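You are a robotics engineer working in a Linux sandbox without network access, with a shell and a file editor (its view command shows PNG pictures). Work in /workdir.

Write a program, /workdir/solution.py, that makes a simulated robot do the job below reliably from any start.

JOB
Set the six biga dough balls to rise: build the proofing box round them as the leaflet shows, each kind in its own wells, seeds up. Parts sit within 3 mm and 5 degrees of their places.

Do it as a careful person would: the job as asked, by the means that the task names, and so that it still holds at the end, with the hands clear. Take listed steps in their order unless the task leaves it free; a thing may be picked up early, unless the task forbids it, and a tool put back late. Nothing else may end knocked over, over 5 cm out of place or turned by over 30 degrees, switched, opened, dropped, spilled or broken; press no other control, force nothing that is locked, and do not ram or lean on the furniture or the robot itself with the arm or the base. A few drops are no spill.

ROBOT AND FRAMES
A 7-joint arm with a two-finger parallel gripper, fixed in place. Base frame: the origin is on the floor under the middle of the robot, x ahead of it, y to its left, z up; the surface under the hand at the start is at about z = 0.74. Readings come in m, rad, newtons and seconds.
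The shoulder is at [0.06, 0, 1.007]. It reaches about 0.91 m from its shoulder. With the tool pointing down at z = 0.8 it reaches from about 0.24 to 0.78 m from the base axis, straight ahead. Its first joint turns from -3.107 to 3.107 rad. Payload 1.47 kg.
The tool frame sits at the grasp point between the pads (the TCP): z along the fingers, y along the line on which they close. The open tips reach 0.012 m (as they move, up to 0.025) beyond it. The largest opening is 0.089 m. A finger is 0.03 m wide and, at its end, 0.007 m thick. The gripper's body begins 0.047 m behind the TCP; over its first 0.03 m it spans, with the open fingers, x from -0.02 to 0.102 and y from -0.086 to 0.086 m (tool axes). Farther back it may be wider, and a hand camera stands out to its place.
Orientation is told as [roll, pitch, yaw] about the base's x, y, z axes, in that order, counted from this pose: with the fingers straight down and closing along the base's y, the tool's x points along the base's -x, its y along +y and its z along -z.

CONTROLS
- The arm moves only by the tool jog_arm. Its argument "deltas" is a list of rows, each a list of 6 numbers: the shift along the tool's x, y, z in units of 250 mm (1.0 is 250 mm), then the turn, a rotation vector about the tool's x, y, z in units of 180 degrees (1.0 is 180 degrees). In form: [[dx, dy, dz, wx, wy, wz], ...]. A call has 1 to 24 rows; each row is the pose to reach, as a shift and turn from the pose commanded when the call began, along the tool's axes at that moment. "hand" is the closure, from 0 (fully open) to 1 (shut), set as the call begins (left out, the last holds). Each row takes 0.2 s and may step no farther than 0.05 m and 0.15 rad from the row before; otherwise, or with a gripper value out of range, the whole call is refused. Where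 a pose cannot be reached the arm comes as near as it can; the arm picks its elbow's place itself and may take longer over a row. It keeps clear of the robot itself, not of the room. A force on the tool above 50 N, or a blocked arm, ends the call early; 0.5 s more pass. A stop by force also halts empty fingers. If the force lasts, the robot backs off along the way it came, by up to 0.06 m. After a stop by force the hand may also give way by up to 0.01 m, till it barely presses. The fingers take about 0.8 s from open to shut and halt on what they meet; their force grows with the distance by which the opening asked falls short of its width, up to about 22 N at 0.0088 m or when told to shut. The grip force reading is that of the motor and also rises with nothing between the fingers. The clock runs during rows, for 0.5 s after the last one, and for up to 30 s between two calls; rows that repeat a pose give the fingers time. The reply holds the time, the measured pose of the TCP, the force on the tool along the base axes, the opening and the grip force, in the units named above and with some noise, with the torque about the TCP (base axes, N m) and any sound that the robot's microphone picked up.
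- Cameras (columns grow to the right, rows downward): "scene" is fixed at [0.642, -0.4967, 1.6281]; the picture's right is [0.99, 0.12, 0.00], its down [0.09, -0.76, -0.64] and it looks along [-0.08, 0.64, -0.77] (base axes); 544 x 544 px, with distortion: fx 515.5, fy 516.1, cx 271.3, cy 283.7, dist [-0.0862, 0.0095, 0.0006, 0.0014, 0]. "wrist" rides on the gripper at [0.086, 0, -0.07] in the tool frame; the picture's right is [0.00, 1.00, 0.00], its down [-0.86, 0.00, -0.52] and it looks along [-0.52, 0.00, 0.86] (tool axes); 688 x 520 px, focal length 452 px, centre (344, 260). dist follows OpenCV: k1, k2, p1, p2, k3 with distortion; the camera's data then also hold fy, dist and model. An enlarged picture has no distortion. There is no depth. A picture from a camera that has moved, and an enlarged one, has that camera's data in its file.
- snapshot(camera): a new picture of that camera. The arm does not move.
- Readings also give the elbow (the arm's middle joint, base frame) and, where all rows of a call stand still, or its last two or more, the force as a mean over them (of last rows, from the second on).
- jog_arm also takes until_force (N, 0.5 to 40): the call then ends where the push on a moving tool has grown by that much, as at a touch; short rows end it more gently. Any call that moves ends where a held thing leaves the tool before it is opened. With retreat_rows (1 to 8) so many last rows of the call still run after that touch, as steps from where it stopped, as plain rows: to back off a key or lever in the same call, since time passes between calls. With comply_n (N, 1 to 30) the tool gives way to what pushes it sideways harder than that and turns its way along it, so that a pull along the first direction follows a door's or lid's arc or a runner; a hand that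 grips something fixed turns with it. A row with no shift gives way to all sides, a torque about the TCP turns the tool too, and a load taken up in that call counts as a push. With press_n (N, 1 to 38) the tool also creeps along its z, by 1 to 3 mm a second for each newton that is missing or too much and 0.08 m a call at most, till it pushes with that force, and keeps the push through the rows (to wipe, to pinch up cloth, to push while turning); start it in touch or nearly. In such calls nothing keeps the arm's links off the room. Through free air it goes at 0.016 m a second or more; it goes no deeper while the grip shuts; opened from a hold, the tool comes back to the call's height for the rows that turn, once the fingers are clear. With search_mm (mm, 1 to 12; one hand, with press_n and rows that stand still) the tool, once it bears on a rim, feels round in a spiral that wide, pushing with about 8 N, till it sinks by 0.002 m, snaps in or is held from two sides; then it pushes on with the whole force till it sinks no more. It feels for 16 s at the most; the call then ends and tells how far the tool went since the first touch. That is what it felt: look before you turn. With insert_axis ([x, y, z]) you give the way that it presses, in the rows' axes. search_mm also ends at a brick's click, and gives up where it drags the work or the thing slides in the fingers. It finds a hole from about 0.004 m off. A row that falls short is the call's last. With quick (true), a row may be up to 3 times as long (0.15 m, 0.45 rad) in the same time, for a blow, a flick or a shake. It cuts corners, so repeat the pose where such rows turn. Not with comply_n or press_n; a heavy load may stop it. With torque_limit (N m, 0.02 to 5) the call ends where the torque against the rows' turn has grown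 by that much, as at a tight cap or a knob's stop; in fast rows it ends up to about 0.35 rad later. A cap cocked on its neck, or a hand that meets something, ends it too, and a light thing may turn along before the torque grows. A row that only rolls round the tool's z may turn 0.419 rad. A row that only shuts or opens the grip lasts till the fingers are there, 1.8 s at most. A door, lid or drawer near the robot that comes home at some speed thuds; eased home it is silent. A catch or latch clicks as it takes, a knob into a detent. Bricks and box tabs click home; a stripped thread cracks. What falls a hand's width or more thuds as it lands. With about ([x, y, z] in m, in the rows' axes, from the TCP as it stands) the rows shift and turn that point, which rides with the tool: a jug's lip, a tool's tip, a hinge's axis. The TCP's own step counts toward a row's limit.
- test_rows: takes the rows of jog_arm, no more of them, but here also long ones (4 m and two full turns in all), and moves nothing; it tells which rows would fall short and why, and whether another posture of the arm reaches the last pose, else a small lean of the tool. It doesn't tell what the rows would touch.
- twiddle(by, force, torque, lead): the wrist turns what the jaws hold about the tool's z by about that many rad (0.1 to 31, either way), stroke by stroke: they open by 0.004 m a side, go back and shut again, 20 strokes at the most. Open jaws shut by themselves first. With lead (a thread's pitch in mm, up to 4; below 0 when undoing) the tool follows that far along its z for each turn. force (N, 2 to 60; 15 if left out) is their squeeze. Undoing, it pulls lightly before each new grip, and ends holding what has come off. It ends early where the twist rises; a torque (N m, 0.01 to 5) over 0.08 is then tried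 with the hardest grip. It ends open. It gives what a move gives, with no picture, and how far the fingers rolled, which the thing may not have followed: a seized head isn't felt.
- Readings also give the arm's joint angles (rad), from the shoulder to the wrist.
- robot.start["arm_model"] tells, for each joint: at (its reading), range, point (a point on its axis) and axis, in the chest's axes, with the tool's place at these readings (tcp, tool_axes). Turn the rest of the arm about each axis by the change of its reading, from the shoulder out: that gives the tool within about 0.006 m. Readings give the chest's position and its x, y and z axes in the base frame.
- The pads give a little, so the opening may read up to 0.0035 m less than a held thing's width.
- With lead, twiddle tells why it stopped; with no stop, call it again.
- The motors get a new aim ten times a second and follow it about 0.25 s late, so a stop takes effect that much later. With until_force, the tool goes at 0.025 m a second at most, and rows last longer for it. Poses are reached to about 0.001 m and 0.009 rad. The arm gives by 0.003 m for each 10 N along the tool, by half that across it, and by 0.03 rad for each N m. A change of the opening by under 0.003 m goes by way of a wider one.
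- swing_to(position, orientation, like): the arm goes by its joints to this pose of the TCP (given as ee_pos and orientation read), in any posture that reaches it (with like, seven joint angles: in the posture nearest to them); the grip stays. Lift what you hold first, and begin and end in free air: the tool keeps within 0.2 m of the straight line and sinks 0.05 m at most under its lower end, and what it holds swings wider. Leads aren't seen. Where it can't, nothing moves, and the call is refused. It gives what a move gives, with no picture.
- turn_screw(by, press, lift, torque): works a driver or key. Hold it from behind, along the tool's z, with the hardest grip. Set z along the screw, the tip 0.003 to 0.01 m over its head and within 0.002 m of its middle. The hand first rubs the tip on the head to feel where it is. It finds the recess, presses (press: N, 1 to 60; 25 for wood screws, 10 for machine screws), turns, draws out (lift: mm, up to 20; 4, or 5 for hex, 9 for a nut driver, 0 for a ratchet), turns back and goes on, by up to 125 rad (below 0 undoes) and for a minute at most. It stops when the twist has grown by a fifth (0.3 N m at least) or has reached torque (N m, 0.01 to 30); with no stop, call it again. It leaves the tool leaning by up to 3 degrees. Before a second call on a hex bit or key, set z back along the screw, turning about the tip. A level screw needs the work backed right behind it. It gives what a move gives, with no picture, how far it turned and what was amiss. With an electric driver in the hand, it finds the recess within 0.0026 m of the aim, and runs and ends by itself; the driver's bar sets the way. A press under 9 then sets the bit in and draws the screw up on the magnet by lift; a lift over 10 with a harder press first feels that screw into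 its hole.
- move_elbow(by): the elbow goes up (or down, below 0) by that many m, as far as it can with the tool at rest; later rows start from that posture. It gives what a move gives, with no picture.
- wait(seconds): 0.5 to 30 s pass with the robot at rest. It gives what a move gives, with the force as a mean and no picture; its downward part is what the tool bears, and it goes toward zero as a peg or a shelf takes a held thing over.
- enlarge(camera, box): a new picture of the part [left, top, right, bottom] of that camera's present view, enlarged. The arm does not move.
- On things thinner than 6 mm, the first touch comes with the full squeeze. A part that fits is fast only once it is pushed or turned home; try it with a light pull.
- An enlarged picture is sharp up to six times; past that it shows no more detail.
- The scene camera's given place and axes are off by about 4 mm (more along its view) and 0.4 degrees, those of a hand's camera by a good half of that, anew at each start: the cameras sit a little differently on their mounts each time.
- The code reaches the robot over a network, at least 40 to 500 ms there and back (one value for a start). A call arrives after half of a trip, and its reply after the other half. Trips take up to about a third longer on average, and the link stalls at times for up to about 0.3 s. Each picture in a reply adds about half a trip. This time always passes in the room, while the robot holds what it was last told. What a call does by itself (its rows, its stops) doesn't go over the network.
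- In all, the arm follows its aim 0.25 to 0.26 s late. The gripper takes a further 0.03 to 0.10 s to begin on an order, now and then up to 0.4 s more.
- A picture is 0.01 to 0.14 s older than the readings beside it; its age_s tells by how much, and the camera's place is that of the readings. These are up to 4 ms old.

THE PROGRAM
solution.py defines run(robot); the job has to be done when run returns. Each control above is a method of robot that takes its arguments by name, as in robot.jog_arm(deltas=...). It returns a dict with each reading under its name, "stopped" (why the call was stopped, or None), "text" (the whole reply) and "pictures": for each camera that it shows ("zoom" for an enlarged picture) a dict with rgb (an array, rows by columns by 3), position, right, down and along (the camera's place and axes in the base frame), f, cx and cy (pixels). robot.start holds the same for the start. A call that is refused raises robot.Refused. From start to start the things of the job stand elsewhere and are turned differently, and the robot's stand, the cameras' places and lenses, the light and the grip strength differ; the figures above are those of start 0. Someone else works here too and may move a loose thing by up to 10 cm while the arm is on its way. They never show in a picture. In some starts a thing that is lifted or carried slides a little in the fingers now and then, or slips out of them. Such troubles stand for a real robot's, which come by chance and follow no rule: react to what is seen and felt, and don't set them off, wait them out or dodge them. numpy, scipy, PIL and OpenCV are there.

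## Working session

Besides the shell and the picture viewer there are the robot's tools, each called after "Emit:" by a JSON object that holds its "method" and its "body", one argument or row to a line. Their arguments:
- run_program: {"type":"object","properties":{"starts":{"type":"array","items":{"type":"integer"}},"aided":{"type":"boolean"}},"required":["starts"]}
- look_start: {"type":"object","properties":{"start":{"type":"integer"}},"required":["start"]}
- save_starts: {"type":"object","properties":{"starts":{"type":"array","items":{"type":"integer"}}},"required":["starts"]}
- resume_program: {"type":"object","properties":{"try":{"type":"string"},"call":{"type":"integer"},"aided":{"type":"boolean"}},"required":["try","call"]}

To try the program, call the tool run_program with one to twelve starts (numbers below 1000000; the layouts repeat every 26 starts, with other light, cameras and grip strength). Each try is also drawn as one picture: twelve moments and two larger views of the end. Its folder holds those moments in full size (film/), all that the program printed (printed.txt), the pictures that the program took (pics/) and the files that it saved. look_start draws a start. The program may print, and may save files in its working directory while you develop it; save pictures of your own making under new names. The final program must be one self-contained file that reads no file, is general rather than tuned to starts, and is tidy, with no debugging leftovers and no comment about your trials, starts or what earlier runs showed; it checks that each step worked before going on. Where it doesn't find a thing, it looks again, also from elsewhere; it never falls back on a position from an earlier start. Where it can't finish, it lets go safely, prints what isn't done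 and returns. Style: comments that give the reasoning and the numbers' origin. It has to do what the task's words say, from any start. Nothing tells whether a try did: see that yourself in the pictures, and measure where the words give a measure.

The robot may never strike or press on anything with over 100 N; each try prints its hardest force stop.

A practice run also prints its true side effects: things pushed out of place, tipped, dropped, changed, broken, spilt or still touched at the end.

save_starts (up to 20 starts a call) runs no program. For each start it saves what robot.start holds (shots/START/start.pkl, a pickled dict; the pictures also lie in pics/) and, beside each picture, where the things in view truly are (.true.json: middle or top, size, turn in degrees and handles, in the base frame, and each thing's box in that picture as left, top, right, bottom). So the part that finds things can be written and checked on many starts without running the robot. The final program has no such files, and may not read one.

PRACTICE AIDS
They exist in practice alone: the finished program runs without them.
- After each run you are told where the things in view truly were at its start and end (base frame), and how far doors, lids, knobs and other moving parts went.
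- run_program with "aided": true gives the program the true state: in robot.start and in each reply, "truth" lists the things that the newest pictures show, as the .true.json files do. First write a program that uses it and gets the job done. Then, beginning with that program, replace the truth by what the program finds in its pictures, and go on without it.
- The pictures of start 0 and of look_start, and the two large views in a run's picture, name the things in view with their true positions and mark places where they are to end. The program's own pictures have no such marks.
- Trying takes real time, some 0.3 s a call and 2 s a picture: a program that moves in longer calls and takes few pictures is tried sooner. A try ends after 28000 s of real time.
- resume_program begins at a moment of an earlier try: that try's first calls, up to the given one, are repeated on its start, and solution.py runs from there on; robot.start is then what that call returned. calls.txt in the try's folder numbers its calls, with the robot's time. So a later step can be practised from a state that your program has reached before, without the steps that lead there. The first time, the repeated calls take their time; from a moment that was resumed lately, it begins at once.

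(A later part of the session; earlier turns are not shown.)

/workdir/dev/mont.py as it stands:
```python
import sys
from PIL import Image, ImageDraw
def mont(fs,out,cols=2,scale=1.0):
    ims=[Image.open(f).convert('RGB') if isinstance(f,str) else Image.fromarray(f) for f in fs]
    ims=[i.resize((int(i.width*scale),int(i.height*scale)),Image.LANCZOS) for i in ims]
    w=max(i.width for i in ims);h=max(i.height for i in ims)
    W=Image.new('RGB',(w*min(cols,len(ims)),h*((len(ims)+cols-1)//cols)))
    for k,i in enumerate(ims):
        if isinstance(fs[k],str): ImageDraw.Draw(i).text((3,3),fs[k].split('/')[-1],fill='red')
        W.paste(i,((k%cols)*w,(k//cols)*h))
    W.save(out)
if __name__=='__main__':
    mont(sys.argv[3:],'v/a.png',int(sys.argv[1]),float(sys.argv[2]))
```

Emit:
{"method": "run_program", "body": {
  "starts": [355,333,334,335,336,337]
}}

```text
start 355: the program ran to its end; ended at 1269 s after 647 calls; force stops 0; side effects: none; picture: runs/047_start355/film.png
truly, at the start (base frame, m): proofing box base middle [0.398, 0.337, 0.799], turned -47.0 degrees; terracotta warming tile middle [0.269, 0.221, 0.748], turned -44.0 degrees; roll pan middle [0.682, 0.199, 0.752], turned -138.0 degrees; wooden rail middle [0.502, 0.416, 0.75], turned -43.0 degrees; wooden rail middle [0.576, 0.41, 0.75], turned -45.0 degrees; floured dough ball middle [0.352, 0.12, 0.758], turned -97.0 degrees; floured dough ball middle [0.555, 0.084, 0.77], turned -91.0 degrees; poppy seed dough ball middle [0.604, -0.083, 0.758], turned -19.0 degrees; poppy seed dough ball middle [0.64, 0.015, 0.77], turned 143.0 degrees; flax seed dough ball middle [0.833, 0.048, 0.758], turned -122.0 degrees; flax seed dough ball middle [0.467, 0.055, 0.77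], turned 145.0 degrees; short side pane middle [0.223, 0.589, 0.797], turned -30.0 degrees; short side pane middle [0.243, 0.623, 0.797], turned -30.0 degrees; long side pane middle [0.263, 0.658, 0.797], turned -30.0 degrees; long side pane middle [0.283, 0.693, 0.797], turned -30.0 degrees; proofing box lid middle [0.136, 0.453, 0.759], turned -46.0 degrees
truly, at the end (base frame, m): proofing box base middle [0.399, 0.337, 0.799], turned -47.0 degrees; roll pan middle [0.399, 0.337, 0.792], turned 133.0 degrees; floured dough ball middle [0.376, 0.314, 0.802], turned -69.0 degrees; floured dough ball middle [0.423, 0.359, 0.802], turned -93.0 degrees; poppy seed dough ball middle [0.467, 0.313, 0.802], turned -140.0 degrees; poppy seed dough ball middle [0.332, 0.361, 0.802], turned 111.0 degrees; flax seed dough ball middle [0.379, 0.406, 0.802], turned -5.0 degrees; flax seed dough ball middle [0.419, 0.266, 0.802], turned 23.0 degrees; short side pane middle [0.477, 0.253, 0.809], turned 43.0 degrees; short side pane middle [0.32, 0.421, 0.809], turned 43.0 degrees; long side pane middle [0.337, 0.279, 0.809], turned -47.0 degrees; long side pane middle [0.461, 0.395, 0.809], turned -47.0 degrees; proofing box lid middle [0.398, 0.337, 0.868], turned 133.0 degrees; dial thermometer middle [0.399, 0.336, 0.865], turned -153.0 degrees; leaflet middle [0.647, 0.591, 0.873], turned -46.0 degrees
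Trying again: the wooden rail is not where it was.
Trying again: a move ended early (stopped in row 7: the held thing left the tool; the commanded pose is now the measured one).
Trying again: a move ended early (stopped in row 7: the held thing left the tool; the commanded pose is now the measured one).
Trying again: the dial thermometer had to be laid down first.
The proofing box is built round the six dough balls.

start 333: the program ran to its end; ended at 997 s after 554 calls; force stops 0; side effects: none; picture: runs/047_start333/film.png
truly, at the start (base frame, m): proofing box base middle [0.519, 0.067, 0.799], turned -88.0 degrees; terracotta warming tile middle [0.345, 0.063, 0.748], turned -91.0 degrees; roll pan middle [0.595, -0.217, 0.752], turned -92.0 degrees; wooden rail middle [0.648, 0.122, 0.75], turned -87.0 degrees; wooden rail middle [0.693, 0.06, 0.75], turned -90.0 degrees; floured dough ball middle [0.345, 0.186, 0.758], turned 18.0 degrees; floured dough ball middle [0.33, -0.334, 0.764], turned -18.0 degrees; poppy seed dough ball middle [0.467, -0.326, 0.77], turned 137.0 degrees; poppy seed dough ball middle [0.37, -0.064, 0.758], turned -43.0 degrees; flax seed dough ball middle [0.53, -0.456, 0.758], turned 170.0 degrees; flax seed dough ball middle [0.328, -0.172, 0.763], turned -109.0 degrees; short side pane middle [0.569, 0.393, 0.797], turned -82.0 degrees; short side pane middle [0.609, 0.399, 0.797], turned -82.0 degrees; long side pane middle [0.648, 0.404, 0.797], turned -82.0 degrees; long side pane middle [0.688, 0.41, 0.797], turned -82.0 degrees; proofing box lid middle [0.427, 0.372, 0.759], turned -93.0 degrees
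truly, at the end (base frame, m): proofing box base middle [0.519, 0.067, 0.799], turned -88.0 degrees; roll pan middle [0.519, 0.068, 0.792], turned 92.0 degrees; floured dough ball middle [0.486, 0.066, 0.802], turned 4.0 degrees; floured dough ball middle [0.551, 0.069, 0.802], turned 152.0 degrees; poppy seed dough ball middle [0.555, 0.005, 0.802], turned 93.0 degrees; poppy seed dough ball middle [0.483, 0.132, 0.802], turned 123.0 degrees; flax seed dough ball middle [0.549, 0.133, 0.802], turned -144.0 degrees; flax seed dough ball middle [0.488, 0.003, 0.802], turned -50.0 degrees; short side pane middle [0.523, -0.048, 0.809], turned -178.0 degrees; short side pane middle [0.516, 0.182, 0.809], turned 1.0 degrees; long side pane middle [0.433, 0.065, 0.809], turned -88.0 degrees; long side pane middle [0.604, 0.069, 0.809], turned -88.0 degrees; proofing box lid middle [0.518, 0.066, 0.868], turned -88.0 degrees; dial thermometer middle [0.519, 0.065, 0.865], turned -139.0 degrees; leaflet middle [0.828, 0.053, 0.873], turned -87.0 degrees
The proofing box is built round the six dough balls.

start 334: the program ran to its end; ended at 1012 s after 582 calls; force stops 0; side effects: none; picture: runs/047_start334/film.png
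truly, at the start (base frame, m): proofing box base middle [0.474, -0.027, 0.799], turned -89.0 degrees; terracotta warming tile middle [0.324, 0.018, 0.748], turned 94.0 degrees; roll pan middle [0.546, -0.303, 0.752], turned -89.0 degrees; wooden rail middle [0.6, -0.048, 0.75], turned -90.0 degrees; wooden rail middle [0.65, -0.006, 0.75], turned 78.0 degrees; floured dough ball middle [0.297, -0.282, 0.77], turned 165.0 degrees; floured dough ball middle [0.368, -0.363, 0.77], turned 40.0 degrees; poppy seed dough ball middle [0.398, -0.493, 0.758], turned 158.0 degrees; poppy seed dough ball middle [0.425, -0.252, 0.77], turned 156.0 degrees; flax seed dough ball middle [0.284, -0.484, 0.758], turned -79.0 degrees; flax seed dough ball middle [0.35, -0.191, 0.764], turned 166.0 degrees; short side pane middle [0.513, 0.223, 0.797], turned -87.0 degrees; short side pane middle [0.553, 0.225, 0.797], turned -87.0 degrees; long side pane middle [0.593, 0.227, 0.797], turned -87.0 degrees; long side pane middle [0.633, 0.229, 0.797], turned -87.0 degrees; proofing box lid middle [0.382, 0.286, 0.759], turned -91.0 degrees
truly, at the end (base frame, m): proofing box base middle [0.474, -0.027, 0.799], turned -89.0 degrees; roll pan middle [0.474, -0.026, 0.792], turned -89.0 degrees; floured dough ball middle [0.441, -0.027, 0.802], turned -179.0 degrees; floured dough ball middle [0.508, -0.025, 0.802], turned 56.0 degrees; poppy seed dough ball middle [0.507, -0.089, 0.802], turned -124.0 degrees; poppy seed dough ball middle [0.439, 0.038, 0.802], turned -67.0 degrees; flax seed dough ball middle [0.505, 0.038, 0.802], turned -92.0 degrees; flax seed dough ball middle [0.443, -0.09, 0.802], turned -169.0 degrees; short side pane middle [0.477, -0.141, 0.809], turned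 1.0 degrees; short side pane middle [0.472, 0.088, 0.809], turned 1.0 degrees; long side pane middle [0.389, -0.028, 0.809], turned -89.0 degrees; long side pane middle [0.56, -0.025, 0.809], turned -89.0 degrees; proofing box lid middle [0.474, -0.027, 0.868], turned -89.0 degrees; dial thermometer middle [0.475, -0.028, 0.865], turned -118.0 degrees; leaflet middle [0.805, -0.001, 0.873], turned -90.0 degrees; slotted pane stand middle [0.572, 0.226, 0.755], turned -87.0 degrees
Trying again: the flax seed dough ball had to be laid down first.
The proofing box is built round the six dough balls.

start 335: the program ran to its end; ended at 741 s after 334 calls; force stops 0; side effects: dough board tipped; dough board on the floor; biga ball1 on the floor; biga ball0 on the floor; biga ball5 on the floor; biga ball2 on the floor; picture: runs/047_start335/film.png
truly, at the start (base frame, m): proofing box base middle [0.32, 0.405, 0.799], turned -45.0 degrees; terracotta warming tile middle [0.164, 0.338, 0.748], turned 122.0 degrees; roll pan middle [0.621, 0.293, 0.752], turned -46.0 degrees; wooden rail middle [0.386, 0.536, 0.75], turned 137.0 degrees; wooden rail middle [0.481, 0.554, 0.75], turned -47.0 degrees; floured dough ball middle [0.308, 0.142, 0.763], turned 106.0 degrees; floured dough ball middle [0.704, 0.066, 0.758], turned -122.0 degrees; poppy seed dough ball middle [0.4, 0.128, 0.77], turned -52.0 degrees; poppy seed dough ball middle [0.516, 0.146, 0.77], turned -146.0 degrees; flax seed dough ball middle [0.475, -0.026, 0.762], turned -75.0 degrees; flax seed dough ball middle [0.272, 0.238, 0.758], turned -30.0 degrees; short side pane middle [0.196, 0.655, 0.797], turned -33.0 degrees; short side pane middle [0.218, 0.689, 0.797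], turned -33.0 degrees; long side pane middle [0.24, 0.722, 0.797], turned -33.0 degrees; long side pane middle [0.262, 0.755, 0.797], turned -33.0 degrees; proofing box lid middle [0.035, 0.58, 0.759], turned -57.0 degrees
truly, at the end (base frame, m): proofing box base middle [0.451, 0.183, 0.799], turned -125.0 degrees; roll pan middle [0.451, 0.182, 0.792], turned 55.0 degrees; wooden rail middle [0.492, 0.155, 0.77], turned 55.0 degrees; floured dough ball middle [0.704, 0.066, 0.758], turned -122.0 degrees; poppy seed dough ball middle [0.418, -0.329, 0.019], turned -131.0 degrees; poppy seed dough ball middle [0.221, -0.292, 0.019], turned -177.0 degrees; flax seed dough ball middle [0.272, 0.238, 0.758], turned -30.0 degrees; short side pane middle [0.196, 0.655, 0.797], turned -33.0 degrees; short side pane middle [0.218, 0.689, 0.797], turned -33.0 degrees; long side pane middle [0.24, 0.722, 0.797], turned -33.0 degrees; long side pane middle [0.262, 0.755, 0.797], turned -33.0 degrees; proofing box lid middle [0.035, 0.58, 0.759], turned -57.0 degrees
Trying again: the hand touched something on its way.
Trying again: the hand touched something on its way.
Trying again: the hand touched something on its way.
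Trying again: a move ended early (the arm fell short).
Trying again: a move ended early (stopped in row 2: the held thing left the tool; the commanded pose is now the measured one).
Trying again: a floured dough ball is nowhere to be seen.
Giving up: a floured dough ball is nowhere to be seen.
Not done: floured dough ball, floured dough ball, poppy seed dough ball, poppy seed dough ball, flax seed dough ball, flax seed dough ball, long side pane, long side pane, short side pane, short side pane, proofing box lid, dial thermometer, centring the lid.

start 336: the program ran to its end; ended at 1039 s after 532 calls; force stops 0; side effects: none; picture: runs/047_start336/film.png
truly, at the start (base frame, m): proofing box base middle [0.409, 0.323, 0.799], turned -43.0 degrees; terracotta warming tile middle [0.281, 0.22, 0.748], turned 155.0 degrees; roll pan middle [0.645, 0.202, 0.752], turned -46.0 degrees; wooden rail middle [0.519, 0.384, 0.75], turned -45.0 degrees; wooden rail middle [0.598, 0.404, 0.75], turned -37.0 degrees; floured dough ball middle [0.467, 0.042, 0.77], turned -98.0 degrees; floured dough ball middle [0.745, 0.263, 0.758], turned -48.0 degrees; poppy seed dough ball middle [0.565, 0.093, 0.77], turned -9.0 degrees; poppy seed dough ball middle [0.57, -0.105, 0.758], turned 142.0 degrees; flax seed dough ball middle [0.64, -0.06, 0.758], turned -129.0 degrees; flax seed dough ball middle [0.744, -0.037, 0.758], turned 76.0 degrees; short side pane middle [0.262, 0.561, 0.797], turned -56.0 degrees; short side pane middle [0.296, 0.583, 0.797], turned -56.0 degrees; long side pane middle [0.329, 0.605, 0.797], turned -56.0 degrees; long side pane middle [0.362, 0.627, 0.797], turned -56.0 degrees; proofing box lid middle [0.133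, 0.453, 0.759], turned -48.0 degrees
truly, at the end (base frame, m): proofing box base middle [0.409, 0.323, 0.799], turned -43.0 degrees; roll pan middle [0.409, 0.324, 0.792], turned -43.0 degrees; floured dough ball middle [0.432, 0.347, 0.802], turned -73.0 degrees; floured dough ball middle [0.387, 0.301, 0.802], turned -16.0 degrees; poppy seed dough ball middle [0.341, 0.344, 0.802], turned -38.0 degrees; poppy seed dough ball middle [0.478, 0.303, 0.802], turned 54.0 degrees; flax seed dough ball middle [0.433, 0.255, 0.802], turned -158.0 degrees; flax seed dough ball middle [0.385, 0.391, 0.802], turned 152.0 degrees; short side pane middle [0.493, 0.244, 0.809], turned 47.0 degrees; short side pane middle [0.325, 0.402, 0.809], turned -133.0 degrees; long side pane middle [0.351, 0.261, 0.809], turned -43.0 degrees; long side pane middle [0.468, 0.384, 0.809], turned -43.0 degrees; proofing box lid middle [0.41, 0.322, 0.868], turned 137.0 degrees; dial thermometer middle [0.41, 0.322, 0.865], turned -108.0 degrees; leaflet middle [0.676, 0.54, 0.873], turned -43.0 degrees; slotted pane stand middle [0.311, 0.593, 0.755], turned -57.0 degrees
Trying again: the floured dough ball is not where it was.
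The proofing box is built round the six dough balls.

start 337: the program ran to its end; ended at 1092 s after 593 calls; force stops 0; side effects: none; picture: runs/047_start337/film.png
truly, at the start (base frame, m): proofing box base middle [0.305, 0.42, 0.799], turned -47.0 degrees; terracotta warming tile middle [0.197, 0.315, 0.748], turned -54.0 degrees; roll pan middle [0.579, 0.305, 0.752], turned 138.0 degrees; wooden rail middle [0.415, 0.523, 0.75], turned -45.0 degrees; wooden rail middle [0.408, 0.615, 0.75], turned -41.0 degrees; floured dough ball middle [0.308, 0.197, 0.763], turned 56.0 degrees; floured dough ball middle [0.682, 0.037, 0.758], turned -144.0 degrees; poppy seed dough ball middle [0.383, 0.136, 0.77], turned 62.0 degrees; poppy seed dough ball middle [0.735, 0.194, 0.758], turned -49.0 degrees; flax seed dough ball middle [0.466, 0.165, 0.77], turned 92.0 degrees; flax seed dough ball middle [0.61, -0.004, 0.758], turned -73.0 degrees; short side pane middle [0.129, 0.67, 0.797], turned -43.0 degrees; short side pane middle [0.156, 0.7, 0.797], turned -43.0 degrees; long side pane middle [0.183, 0.729, 0.797], turned -43.0 degrees; long side pane middle [0.21, 0.759, 0.797], turned -43.0 degrees; proofing box lid middle [0.034, 0.574, 0.759], turned -45.0 degrees
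truly, at the end (base frame, m): proofing box base middle [0.349, 0.424, 0.799], turned -46.0 degrees; roll pan middle [0.35, 0.424, 0.792], turned 134.0 degrees; floured dough ball middle [0.327, 0.401, 0.802], turned 160.0 degrees; floured dough ball middle [0.373, 0.446, 0.802], turned -145.0 degrees; poppy seed dough ball middle [0.281, 0.448, 0.802], turned -119.0 degrees; poppy seed dough ball middle [0.418, 0.401, 0.802], turned -95.0 degrees; flax seed dough ball middle [0.371, 0.356, 0.802], turned -179.0 degrees; flax seed dough ball middle [0.329, 0.492, 0.802], turned -179.0 degrees; short side pane middle [0.429, 0.341, 0.809], turned -136.0 degrees; short side pane middle [0.27, 0.507, 0.809], turned 44.0 degrees; long side pane middle [0.289, 0.365, 0.809], turned -46.0 degrees; long side pane middle [0.411, 0.483, 0.809], turned -46.0 degrees; proofing box lid middle [0.35, 0.424, 0.868], turned 134.0 degrees; dial thermometer middle [0.349, 0.424, 0.865], turned -110.0 degrees; leaflet middle [0.562, 0.666, 0.873], turned -50.0 degrees
Trying again: the proofing box base is not where it was.
The proofing box is built round the six dough balls.
```

View /workdir/runs/047_start335/film.png

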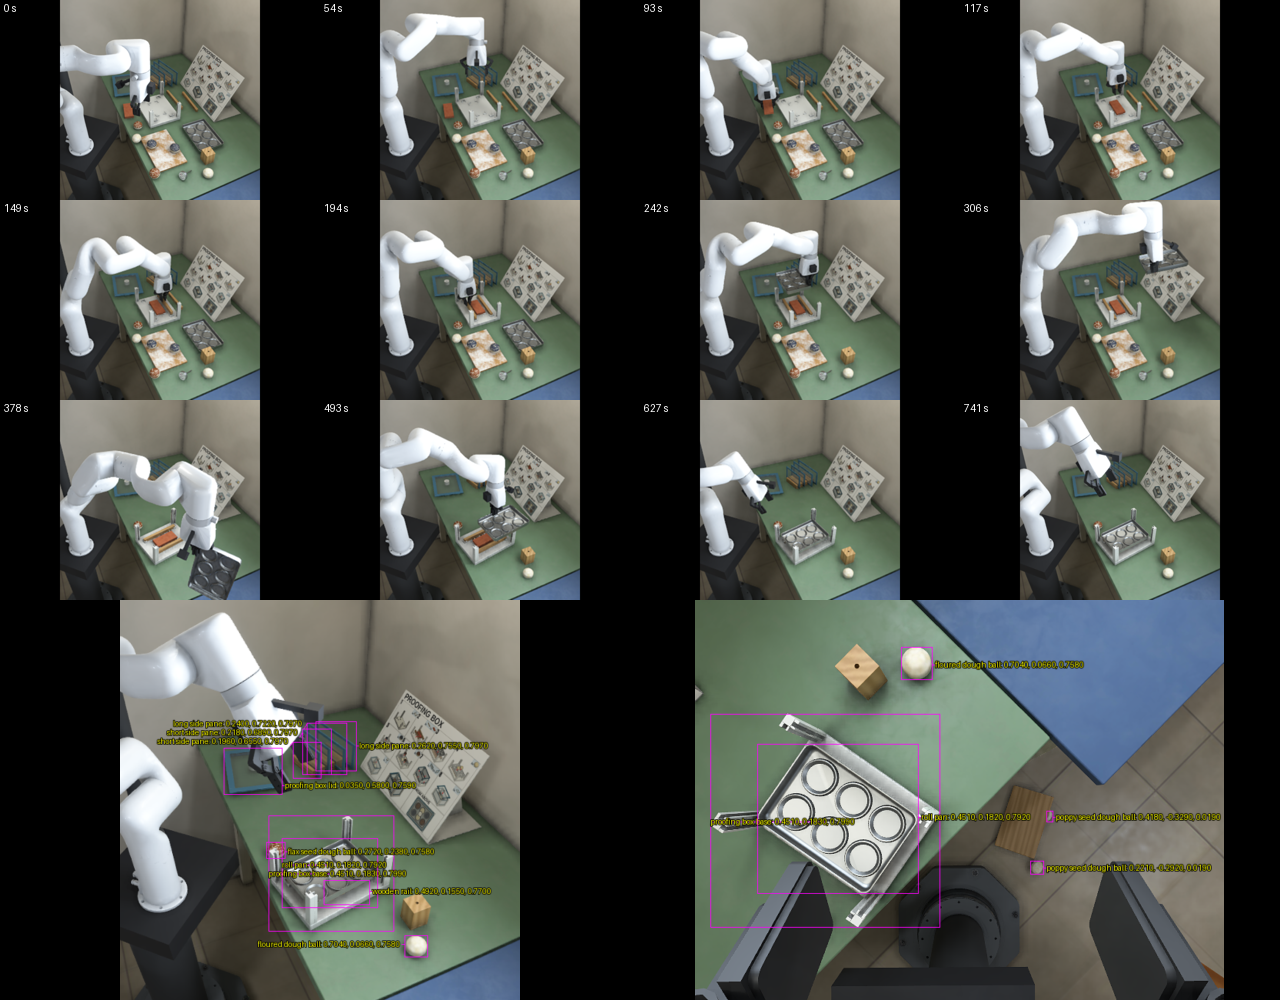

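```bash
cd /workdir; ls runs/047_start335; ls runs/047_start335/pics | grep png | tr '\n' ' '; echo; cut -c1-260 runs/047_start335/calls.txt | sed -n 95,200p
```

```text
calls.txt
film
film.png
pics
printed.txt
solution.py
000_scene.png 000_wrist.png 002_wrist.png 005_wrist.png 007_wrist.png 009_wrist.png 012_wrist.png 014_wrist.png 016_wrist.png 019_wrist.png 021_wrist.png 024_wrist.png 026_wrist.png 029_wrist.png 031_wrist.png 033_wrist.png 037_wrist.png 040_wrist.png 046_wrist.png 048_wrist.png 052_wrist.png 062_wrist.png 067_wrist.png 070_wrist.png 076_wrist.png 079_wrist.png 083_wrist.png 094_wrist.png 097_wrist.png 100_wrist.png 105_wrist.png 110_wrist.png 113_wrist.png 126_wrist.png 136_wrist.png 139_wrist.png 141_wrist.png 147_wrist.png 150_wrist.png 156_wrist.png 158_wrist.png 161_wrist.png 163_wrist.png 165_wrist.png 167_wrist.png 170_wrist.png 172_wrist.png 174_wrist.png 178_wrist.png 183_wrist.png 186_wrist.png 188_wrist.png 190_wrist.png 192_wrist.png 194_wrist.png 197_wrist.png 199_wrist.png 201_wrist.png 205_wrist.png 210_wrist.png 212_wrist.png 215_wrist.png 217_wrist.png 219_wrist.png 221_wrist.png 223_wrist.png 225_wrist.png 228_wrist.png 231_wrist.png 233_wrist.png 235_wrist.png 237_wrist.png 239_wrist.png 241_wrist.png 243_wrist.png 245_wrist.png 248_wrist.png 254_wrist.png 256_wrist.png 259_wrist.png 261_wrist.png 266_wrist.png 269_wrist.png 272_wrist.png 280_wrist.png 283_wrist.png 285_wrist.png 288_wrist.png 290_wrist.png 292_wrist.png 294_wrist.png 296_wrist.png 298_wrist.png 300_wrist.png 302_wrist.png 305_wrist.png 307_wrist.png 309_wrist.png 311_wrist.png 313_wrist.png 315_wrist.png 318_wrist.png 320_wrist.png 322_wrist.png 324_wrist.png 326_wrist.png 328_wrist.png 331_wrist.png 333_wrist.png 335_wrist.png 337_wrist.png 339_wrist.png 341_wrist.png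 343_wrist.png 345_wrist.png 348_wrist.png 350_wrist.png 352_wrist.png 354_wrist.png 356_wrist.png 358_wrist.png 360_wrist.png 363_wrist.png 365_wrist.png 367_wrist.png 369_wrist.png 371_wrist.png 373_wrist.png 375_wrist.png 
95 193.6 s jog_arm
96 194.6 s jog_arm
97 195.8 s jog_arm
98 198.1 s jog_arm
99 199.3 s jog_arm
100 200.7 s jog_arm
101 202.1 s jog_arm
102 203.1 s jog_arm
103 204.0 s jog_arm
104 205.1 s jog_arm
105 205.1 s snapshot
106 206.5 s jog_arm
107 207.7 s jog_arm
108 209.9 s jog_arm
109 211.0 s jog_arm
110 213.6 s jog_arm
111 214.5 s jog_arm
112 216.1 s jog_arm
113 217.7 s jog_arm
114 217.8 s snapshot
115 219.2 s jog_arm
116 221.7 s swing_to
117 221.8 s snapshot
118 226.0 s jog_arm
119 226.1 s snapshot
120 229.2 s jog_arm
121 230.2 s jog_arm
122 232.6 s jog_arm
123 234.8 s jog_arm
124 234.8 s snapshot
125 236.3 s jog_arm
126 239.7 s jog_arm
127 239.8 s snapshot
128 241.8 s jog_arm
129 244.7 s jog_arm
130 246.3 s jog_arm
131 250.8 s jog_arm
132 250.9 s snapshot
133 254.0 s jog_arm
134 254.1 s snapshot
135 256.5 s jog_arm
136 256.6 s snapshot
137 259.1 s jog_arm
138 259.1 s snapshot
139 263.7 s jog_arm
140 263.8 s snapshot
141 266.4 s jog_arm
142 266.4 s snapshot
143 270.3 s jog_arm
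144 270.4 s snapshot
145 273.1 s jog_arm
146 273.2 s snapshot
147 276.0 s jog_arm
148 276.1 s snapshot
149 288.3 s jog_arm
150 291.5 s jog_arm
151 291.6 s snapshot
152 293.7 s jog_arm
153 296.9 s jog_arm
154 298.4 s jog_arm
155 303.0 s jog_arm
156 303.1 s snapshot
157 305.5 s jog_arm
158 305.6 s snapshot
159 308.1 s jog_arm
160 308.1 s snapshot
161 310.8 s jog_arm
162 310.9 s snapshot
163 315.4 s jog_arm
164 315.5 s snapshot
165 318.1 s jog_arm
166 318.2 s snapshot
167 322.0 s jog_arm
168 322.1 s snapshot
169 324.7 s jog_arm
170 324.7 s snapshot
171 327.6 s jog_arm
172 327.6 s snapshot
173 339.2 s jog_arm
174 342.4 s jog_arm
175 342.5 s snapshot
176 344.6 s jog_arm
177 347.8 s jog_arm
178 349.4 s jog_arm
179 353.9 s jog_arm
180 353.9 s snapshot
181 356.3 s jog_arm
182 356.4 s snapshot
183 358.8 s jog_arm
184 358.8 s snapshot
185 361.2 s jog_arm
186 361.3 s snapshot
187 365.8 s jog_arm
188 365.9 s snapshot
189 368.4 s jog_arm
190 368.5 s snapshot
191 372.4 s jog_arm
192 372.4 s snapshot
193 375.1 s jog_arm
194 375.2 s snapshot
195 377.8 s jog_arm
196 377.9 s snapshot
197 406.4 s jog_arm
198 406.5 s snapshot
199 408.9 s jog_arm
200 409.0 s snapshot
```

```bash
cd /workdir; cat dev/pc.py | head -30; python3 dev/pc.py 047_start335 6 0.33 136-212; grep -n "^class \|    def \|^def " solution.py | sed -n '60,200p'
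```

```text
# pc.py RUN cols scale call... : pictures of a clean run by call number
import sys,glob,os,json,numpy as np
from PIL import Image,ImageDraw
from mont import mont
def files(run):
    d=glob.glob('/workdir/runs/'+run+'*')[0]
    calls=[int(l.split()[0]) for l in open(d+'/calls.txt') if 'snapshot' in l]
    fs=sorted(glob.glob(d+'/pics/*.png'),key=lambda f:int(os.path.basename(f).split('_')[0]))[-len(calls):]
    return dict(zip(calls,fs))
if __name__=='__main__':
    F=files(sys.argv[1]); ims=[]
    want=[]
    for a in sys.argv[4:]:
        if '-' in a: lo,hi=map(int,a.split('-')); want+=[n for n in F if lo<=n<=hi]
        else: want.append(int(a))
    for n in want:
        I=Image.open(F[n]).convert('RGB'); j=json.load(open(F[n][:-4]+'.json'))
        ImageDraw.Draw(I).text((3,3),'#%d'%n,fill='red',font_size=24); ims.append(np.array(I)); print(n,np.round(j['position'],3),np.round(j['along'],2))
    mont(ims,'/workdir/v/a.png',int(sys.argv[2]),float(sys.argv[3]))
136 [0.436 0.519 1.234] [-0.24 -0.33 -0.91]
138 [0.218 0.621 1.235] [-0.1  -0.4  -0.91]
140 [0.489 0.439 1.168] [-0.49  0.37 -0.79]
142 [0.292 0.567 1.168] [-0.6   0.16 -0.79]
144 [0.621 0.251 1.166] [-0.32  0.52 -0.79]
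146 [0.674 0.023 1.167] [-0.1   0.61 -0.79]
148 [ 0.641 -0.204  1.17 ] [ 0.12  0.6  -0.79]
151 [0.226 0.502 1.015] [ 0.36 -0.38 -0.85]
156 [0.691 0.116 1.232] [-0.4  -0.08 -0.91]
158 [0.602 0.34  1.232] [-0.35 -0.22 -0.91]
160 [0.437 0.517 1.234] [-0.24 -0.33 -0.91]
162 [0.218 0.62  1.232] [-0.11 -0.4  -0.91]
164 [0.489 0.44  1.166] [-0.49  0.37 -0.79]
166 [0.296 0.568 1.166] [-0.6   0.16 -0.79]
168 [0.62  0.249 1.165] [-0.32  0.53 -0.79]
170 [0.675 0.025 1.167] [-0.11  0.6  -0.79]
172 [ 0.641 -0.206  1.166] [ 0.12  0.6  -0.79]
175 [0.225 0.5   1.013] [ 0.36 -0.38 -0.86]
180 [0.692 0.118 1.233] [-0.41 -0.08 -0.91]
182 [0.603 0.342 1.232] [-0.35 -0.22 -0.91]
184 [0.438 0.518 1.234] [-0.24 -0.33 -0.91]
186 [0.219 0.621 1.233] [-0.1  -0.4  -0.91]
188 [0.488 0.442 1.166] [-0.49  0.37 -0.79]
190 [0.293 0.569 1.166] [-0.6   0.16 -0.78]
192 [0.621 0.25  1.165] [-0.32  0.52 -0.79]
194 [0.674 0.026 1.166] [-0.11  0.61 -0.79]
196 [ 0.64  -0.205  1.165] [ 0.13  0.6  -0.79]
198 [0.657 0.233 1.233] [-0.38 -0.15 -0.91]
200 [0.528 0.437 1.234] [-0.3  -0.28 -0.91]
202 [0.331 0.579 1.234] [-0.17 -0.37 -0.91]
204 [0.096 0.64  1.232] [-0.02 -0.41 -0.91]
206 [0.398 0.514 1.166] [-0.56  0.26 -0.79]
208 [0.565 0.351 1.167] [-0.42  0.45 -0.79]
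210 [0.658 0.141 1.166] [-0.22  0.57 -0.79]
212 [ 0.669 -0.092  1.166] [ 0.01  0.62 -0.79]
474:def mirrored(x, y):
479:def make_base():
498:def make_pan():
516:def make_pane(length, edge_on=False):
531:def make_lid():
568:def hand_boxes(gap):
585:class Lens:
588:    def __init__(self):
591:    def balance(self, views):
597:def blurred(image, sigma):
601:def despeckled(image, size):
608:class View:
611:    def __init__(self, reading, camera, lens):
632:    def camera(self):
636:    def eye(self):
639:    def project(self, points):
644:    def cover(self, parts):
654:    def shows(self, points, border=3):
663:def sample(image, pixels):
669:def visible_edges(view, shape, where, hiding, most=700):
678:def edge_normals(view, where, rows):
687:def find_edges(view, where, rows, window):
716:def fit(shape, where, views, slack, reach, hiding=(), frame=None, lens_slack=(0,) * 6):
774:def speckle(grey, scale):
783:def ball_share(hues, inside, outside):
787:    def frequency(mask):
794:def outline_scores(view, shape, where, shifts, hiding, width, by_hue):
809:    def step(picture):
813:    def contrast(picture):
842:def search(shape, where, views, spans, hiding=(), axes=np.eye(3), finest=0.5 * MM, by_hue=False):
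861:def in_box(where):
866:def roundest(where, views, spans, hiding, axes=np.eye(3)):
891:def rate_ball(found, views, hiding, seeded):
899:def locate_ball(where, views, spans, hiding, seeded):
910:def sphere(count):
916:def lean_towards(top):
921:def seeded_side(middle, views):
939:def lean_ball(where, views, hiding, seeded):
943:    def match(axes, near, span):
966:class Grip:
973:    def __init__(self, point, beyond, width, yaw, pitch=0, roll=0, askew=0, cost=0.0):
985:def cross_grips(offsets, z, beyonds, width, askews):
994:def rail_grips():
1024:class Kind:
1038:    def __init__(self, name, count, shape, tint, face, grips=(), turns=2, entry=0, spare=3.5,
1048:    def proof(self, where):
1056:class Thing:
1057:    def __init__(self, kind):
1064:    def rides_on(self, other):
1068:    def cloud(self):
1072:def ball_kind(name, tint):
1084:def thermometer_grips():
1108:def pane_kind(name, shape):
1159:def likeness(view, tint, scale):
1173:class Overhead:
1176:    def __init__(self, views, outline):
1182:    def region(self, outline):
1186:    def cells(self, points):
1189:    def place(self, column, row):
1192:    def bare_table(self):
1201:    def map(self, tint, z, known=()):
1218:    def sightings(self, kind, z, known, most, within):
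1244:    def identify(self, kind, figure, known, count, box, tumbled):
1283:def thermometer_rests(x, y, z=TABLE, ways=LYING):
1291:def lies_over(where):
1296:def locate_thermometer(where, views, hiding):
1314:def pin_down(kind, figure, where, views, hiding):
1349:def looking_at(target, reach, yaw, pitch=CAMERA_LEAN):
1356:def backed(tool, by):
1360:def lean_of(tool):
1364:def box_corners(boxes):
1369:def box_distance(points, boxes):
1375:class Cell:
1378:    def __init__(self, robot):
1386:    def picture(self):
1392:    def others(self, thing):
1395:    def obstacles(self, besides=None, near=None):
1399:    def from_walls(self, points):
1402:    def room(self, tool, gap, cloud, laden=False):
1415:    def ceiling(self):
1421:    def aloft(self, tool, gap, laden):
1432:    def goes_straight(self, start, goal):
1436:    def leg(self, start, goal):
1449:    def rise(self):
1456:        def room(tool):
1463:    def travel(self, goal):
1489:    def look_at(self, target, reach, heading=None, pitch=CAMERA_LEAN):
1519:class Missing(Trouble):
1520:    def __init__(self, thing):
1525:def upright_frame(p):
1531:def walls_behind(table, robot):
1539:class Watcher(Cell):
1542:    def one(self, kind):
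1545:    def in_the_way(self, thing):
1549:    def figure(self, thing):
1555:    def relocate(self, thing, where):
1563:    def match(self, thing, where, views, reach, slack=None, sure=0.0):
1575:        def fitted(guess, within):
1591:    def refit(self, thing, views, reach=6 * MM, slack=None, sure=0.0):
1602:    def side_views(self, thing):
1608:    def size_up(self, ball):
1619:    def survey(self, offset):
1646:    def seek(self, things, views, outline):
1670:    def loose_panes(self):
1673:    def place_stand(self):
1679:    def pin_down(self, thing, views):
1682:    def confirm(self, views):
1692:    def take_stock(self):
1703:    def look_round(self, thing, place):
1716:    def find(self, *kinds):
1729:    def calibrate(self, views):
1758:class Planner(Watcher):
1762:    def reaches(self, tool):
1771:    def strain(self, tool):
1779:    def effort(self, tool, grip, gap, cloud, limit):
1797:    def best_place(self, thing, in_hand, grip, places, limit=99):
1809:    def choose_grip(self, thing, where, places, grips=None):
1827:    def resting_places(self, thing, tilt=0.0, skip=0):
1859:class Bump(Trouble):
1863:class BadGrip(Trouble):
1867:def pinched(in_hand, pivot, spot):
1875:def pads_pivot(gap):
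1880:class Builder(Planner):
1883:    def creep(self, goal, step=0.02):
1891:    def grasp(self, thing, grip):
1918:    def take(self, thing, grip):
1930:    def shut_on(self, thing, grip):
1941:    def holds(self):
1944:    def open_and_leave(self, gap):
1950:    def see_load(self, reach):
1960:        def measure(slid, swung):
1989:    def height_over(self, place):
1992:    def sink(self, depth, step, force=3):
2001:    def has_swung(self, before, limit):
2006:    def enter(self, place):
2024:    def feel_into_slots(self, place, depth, free):
2039:    def enter_pane(self, place):
2054:    def bed(self, place, unsure):
2074:    def centre(self, place):
2085:    def let_go(self, place):
2089:    def easiest(self, places):
```

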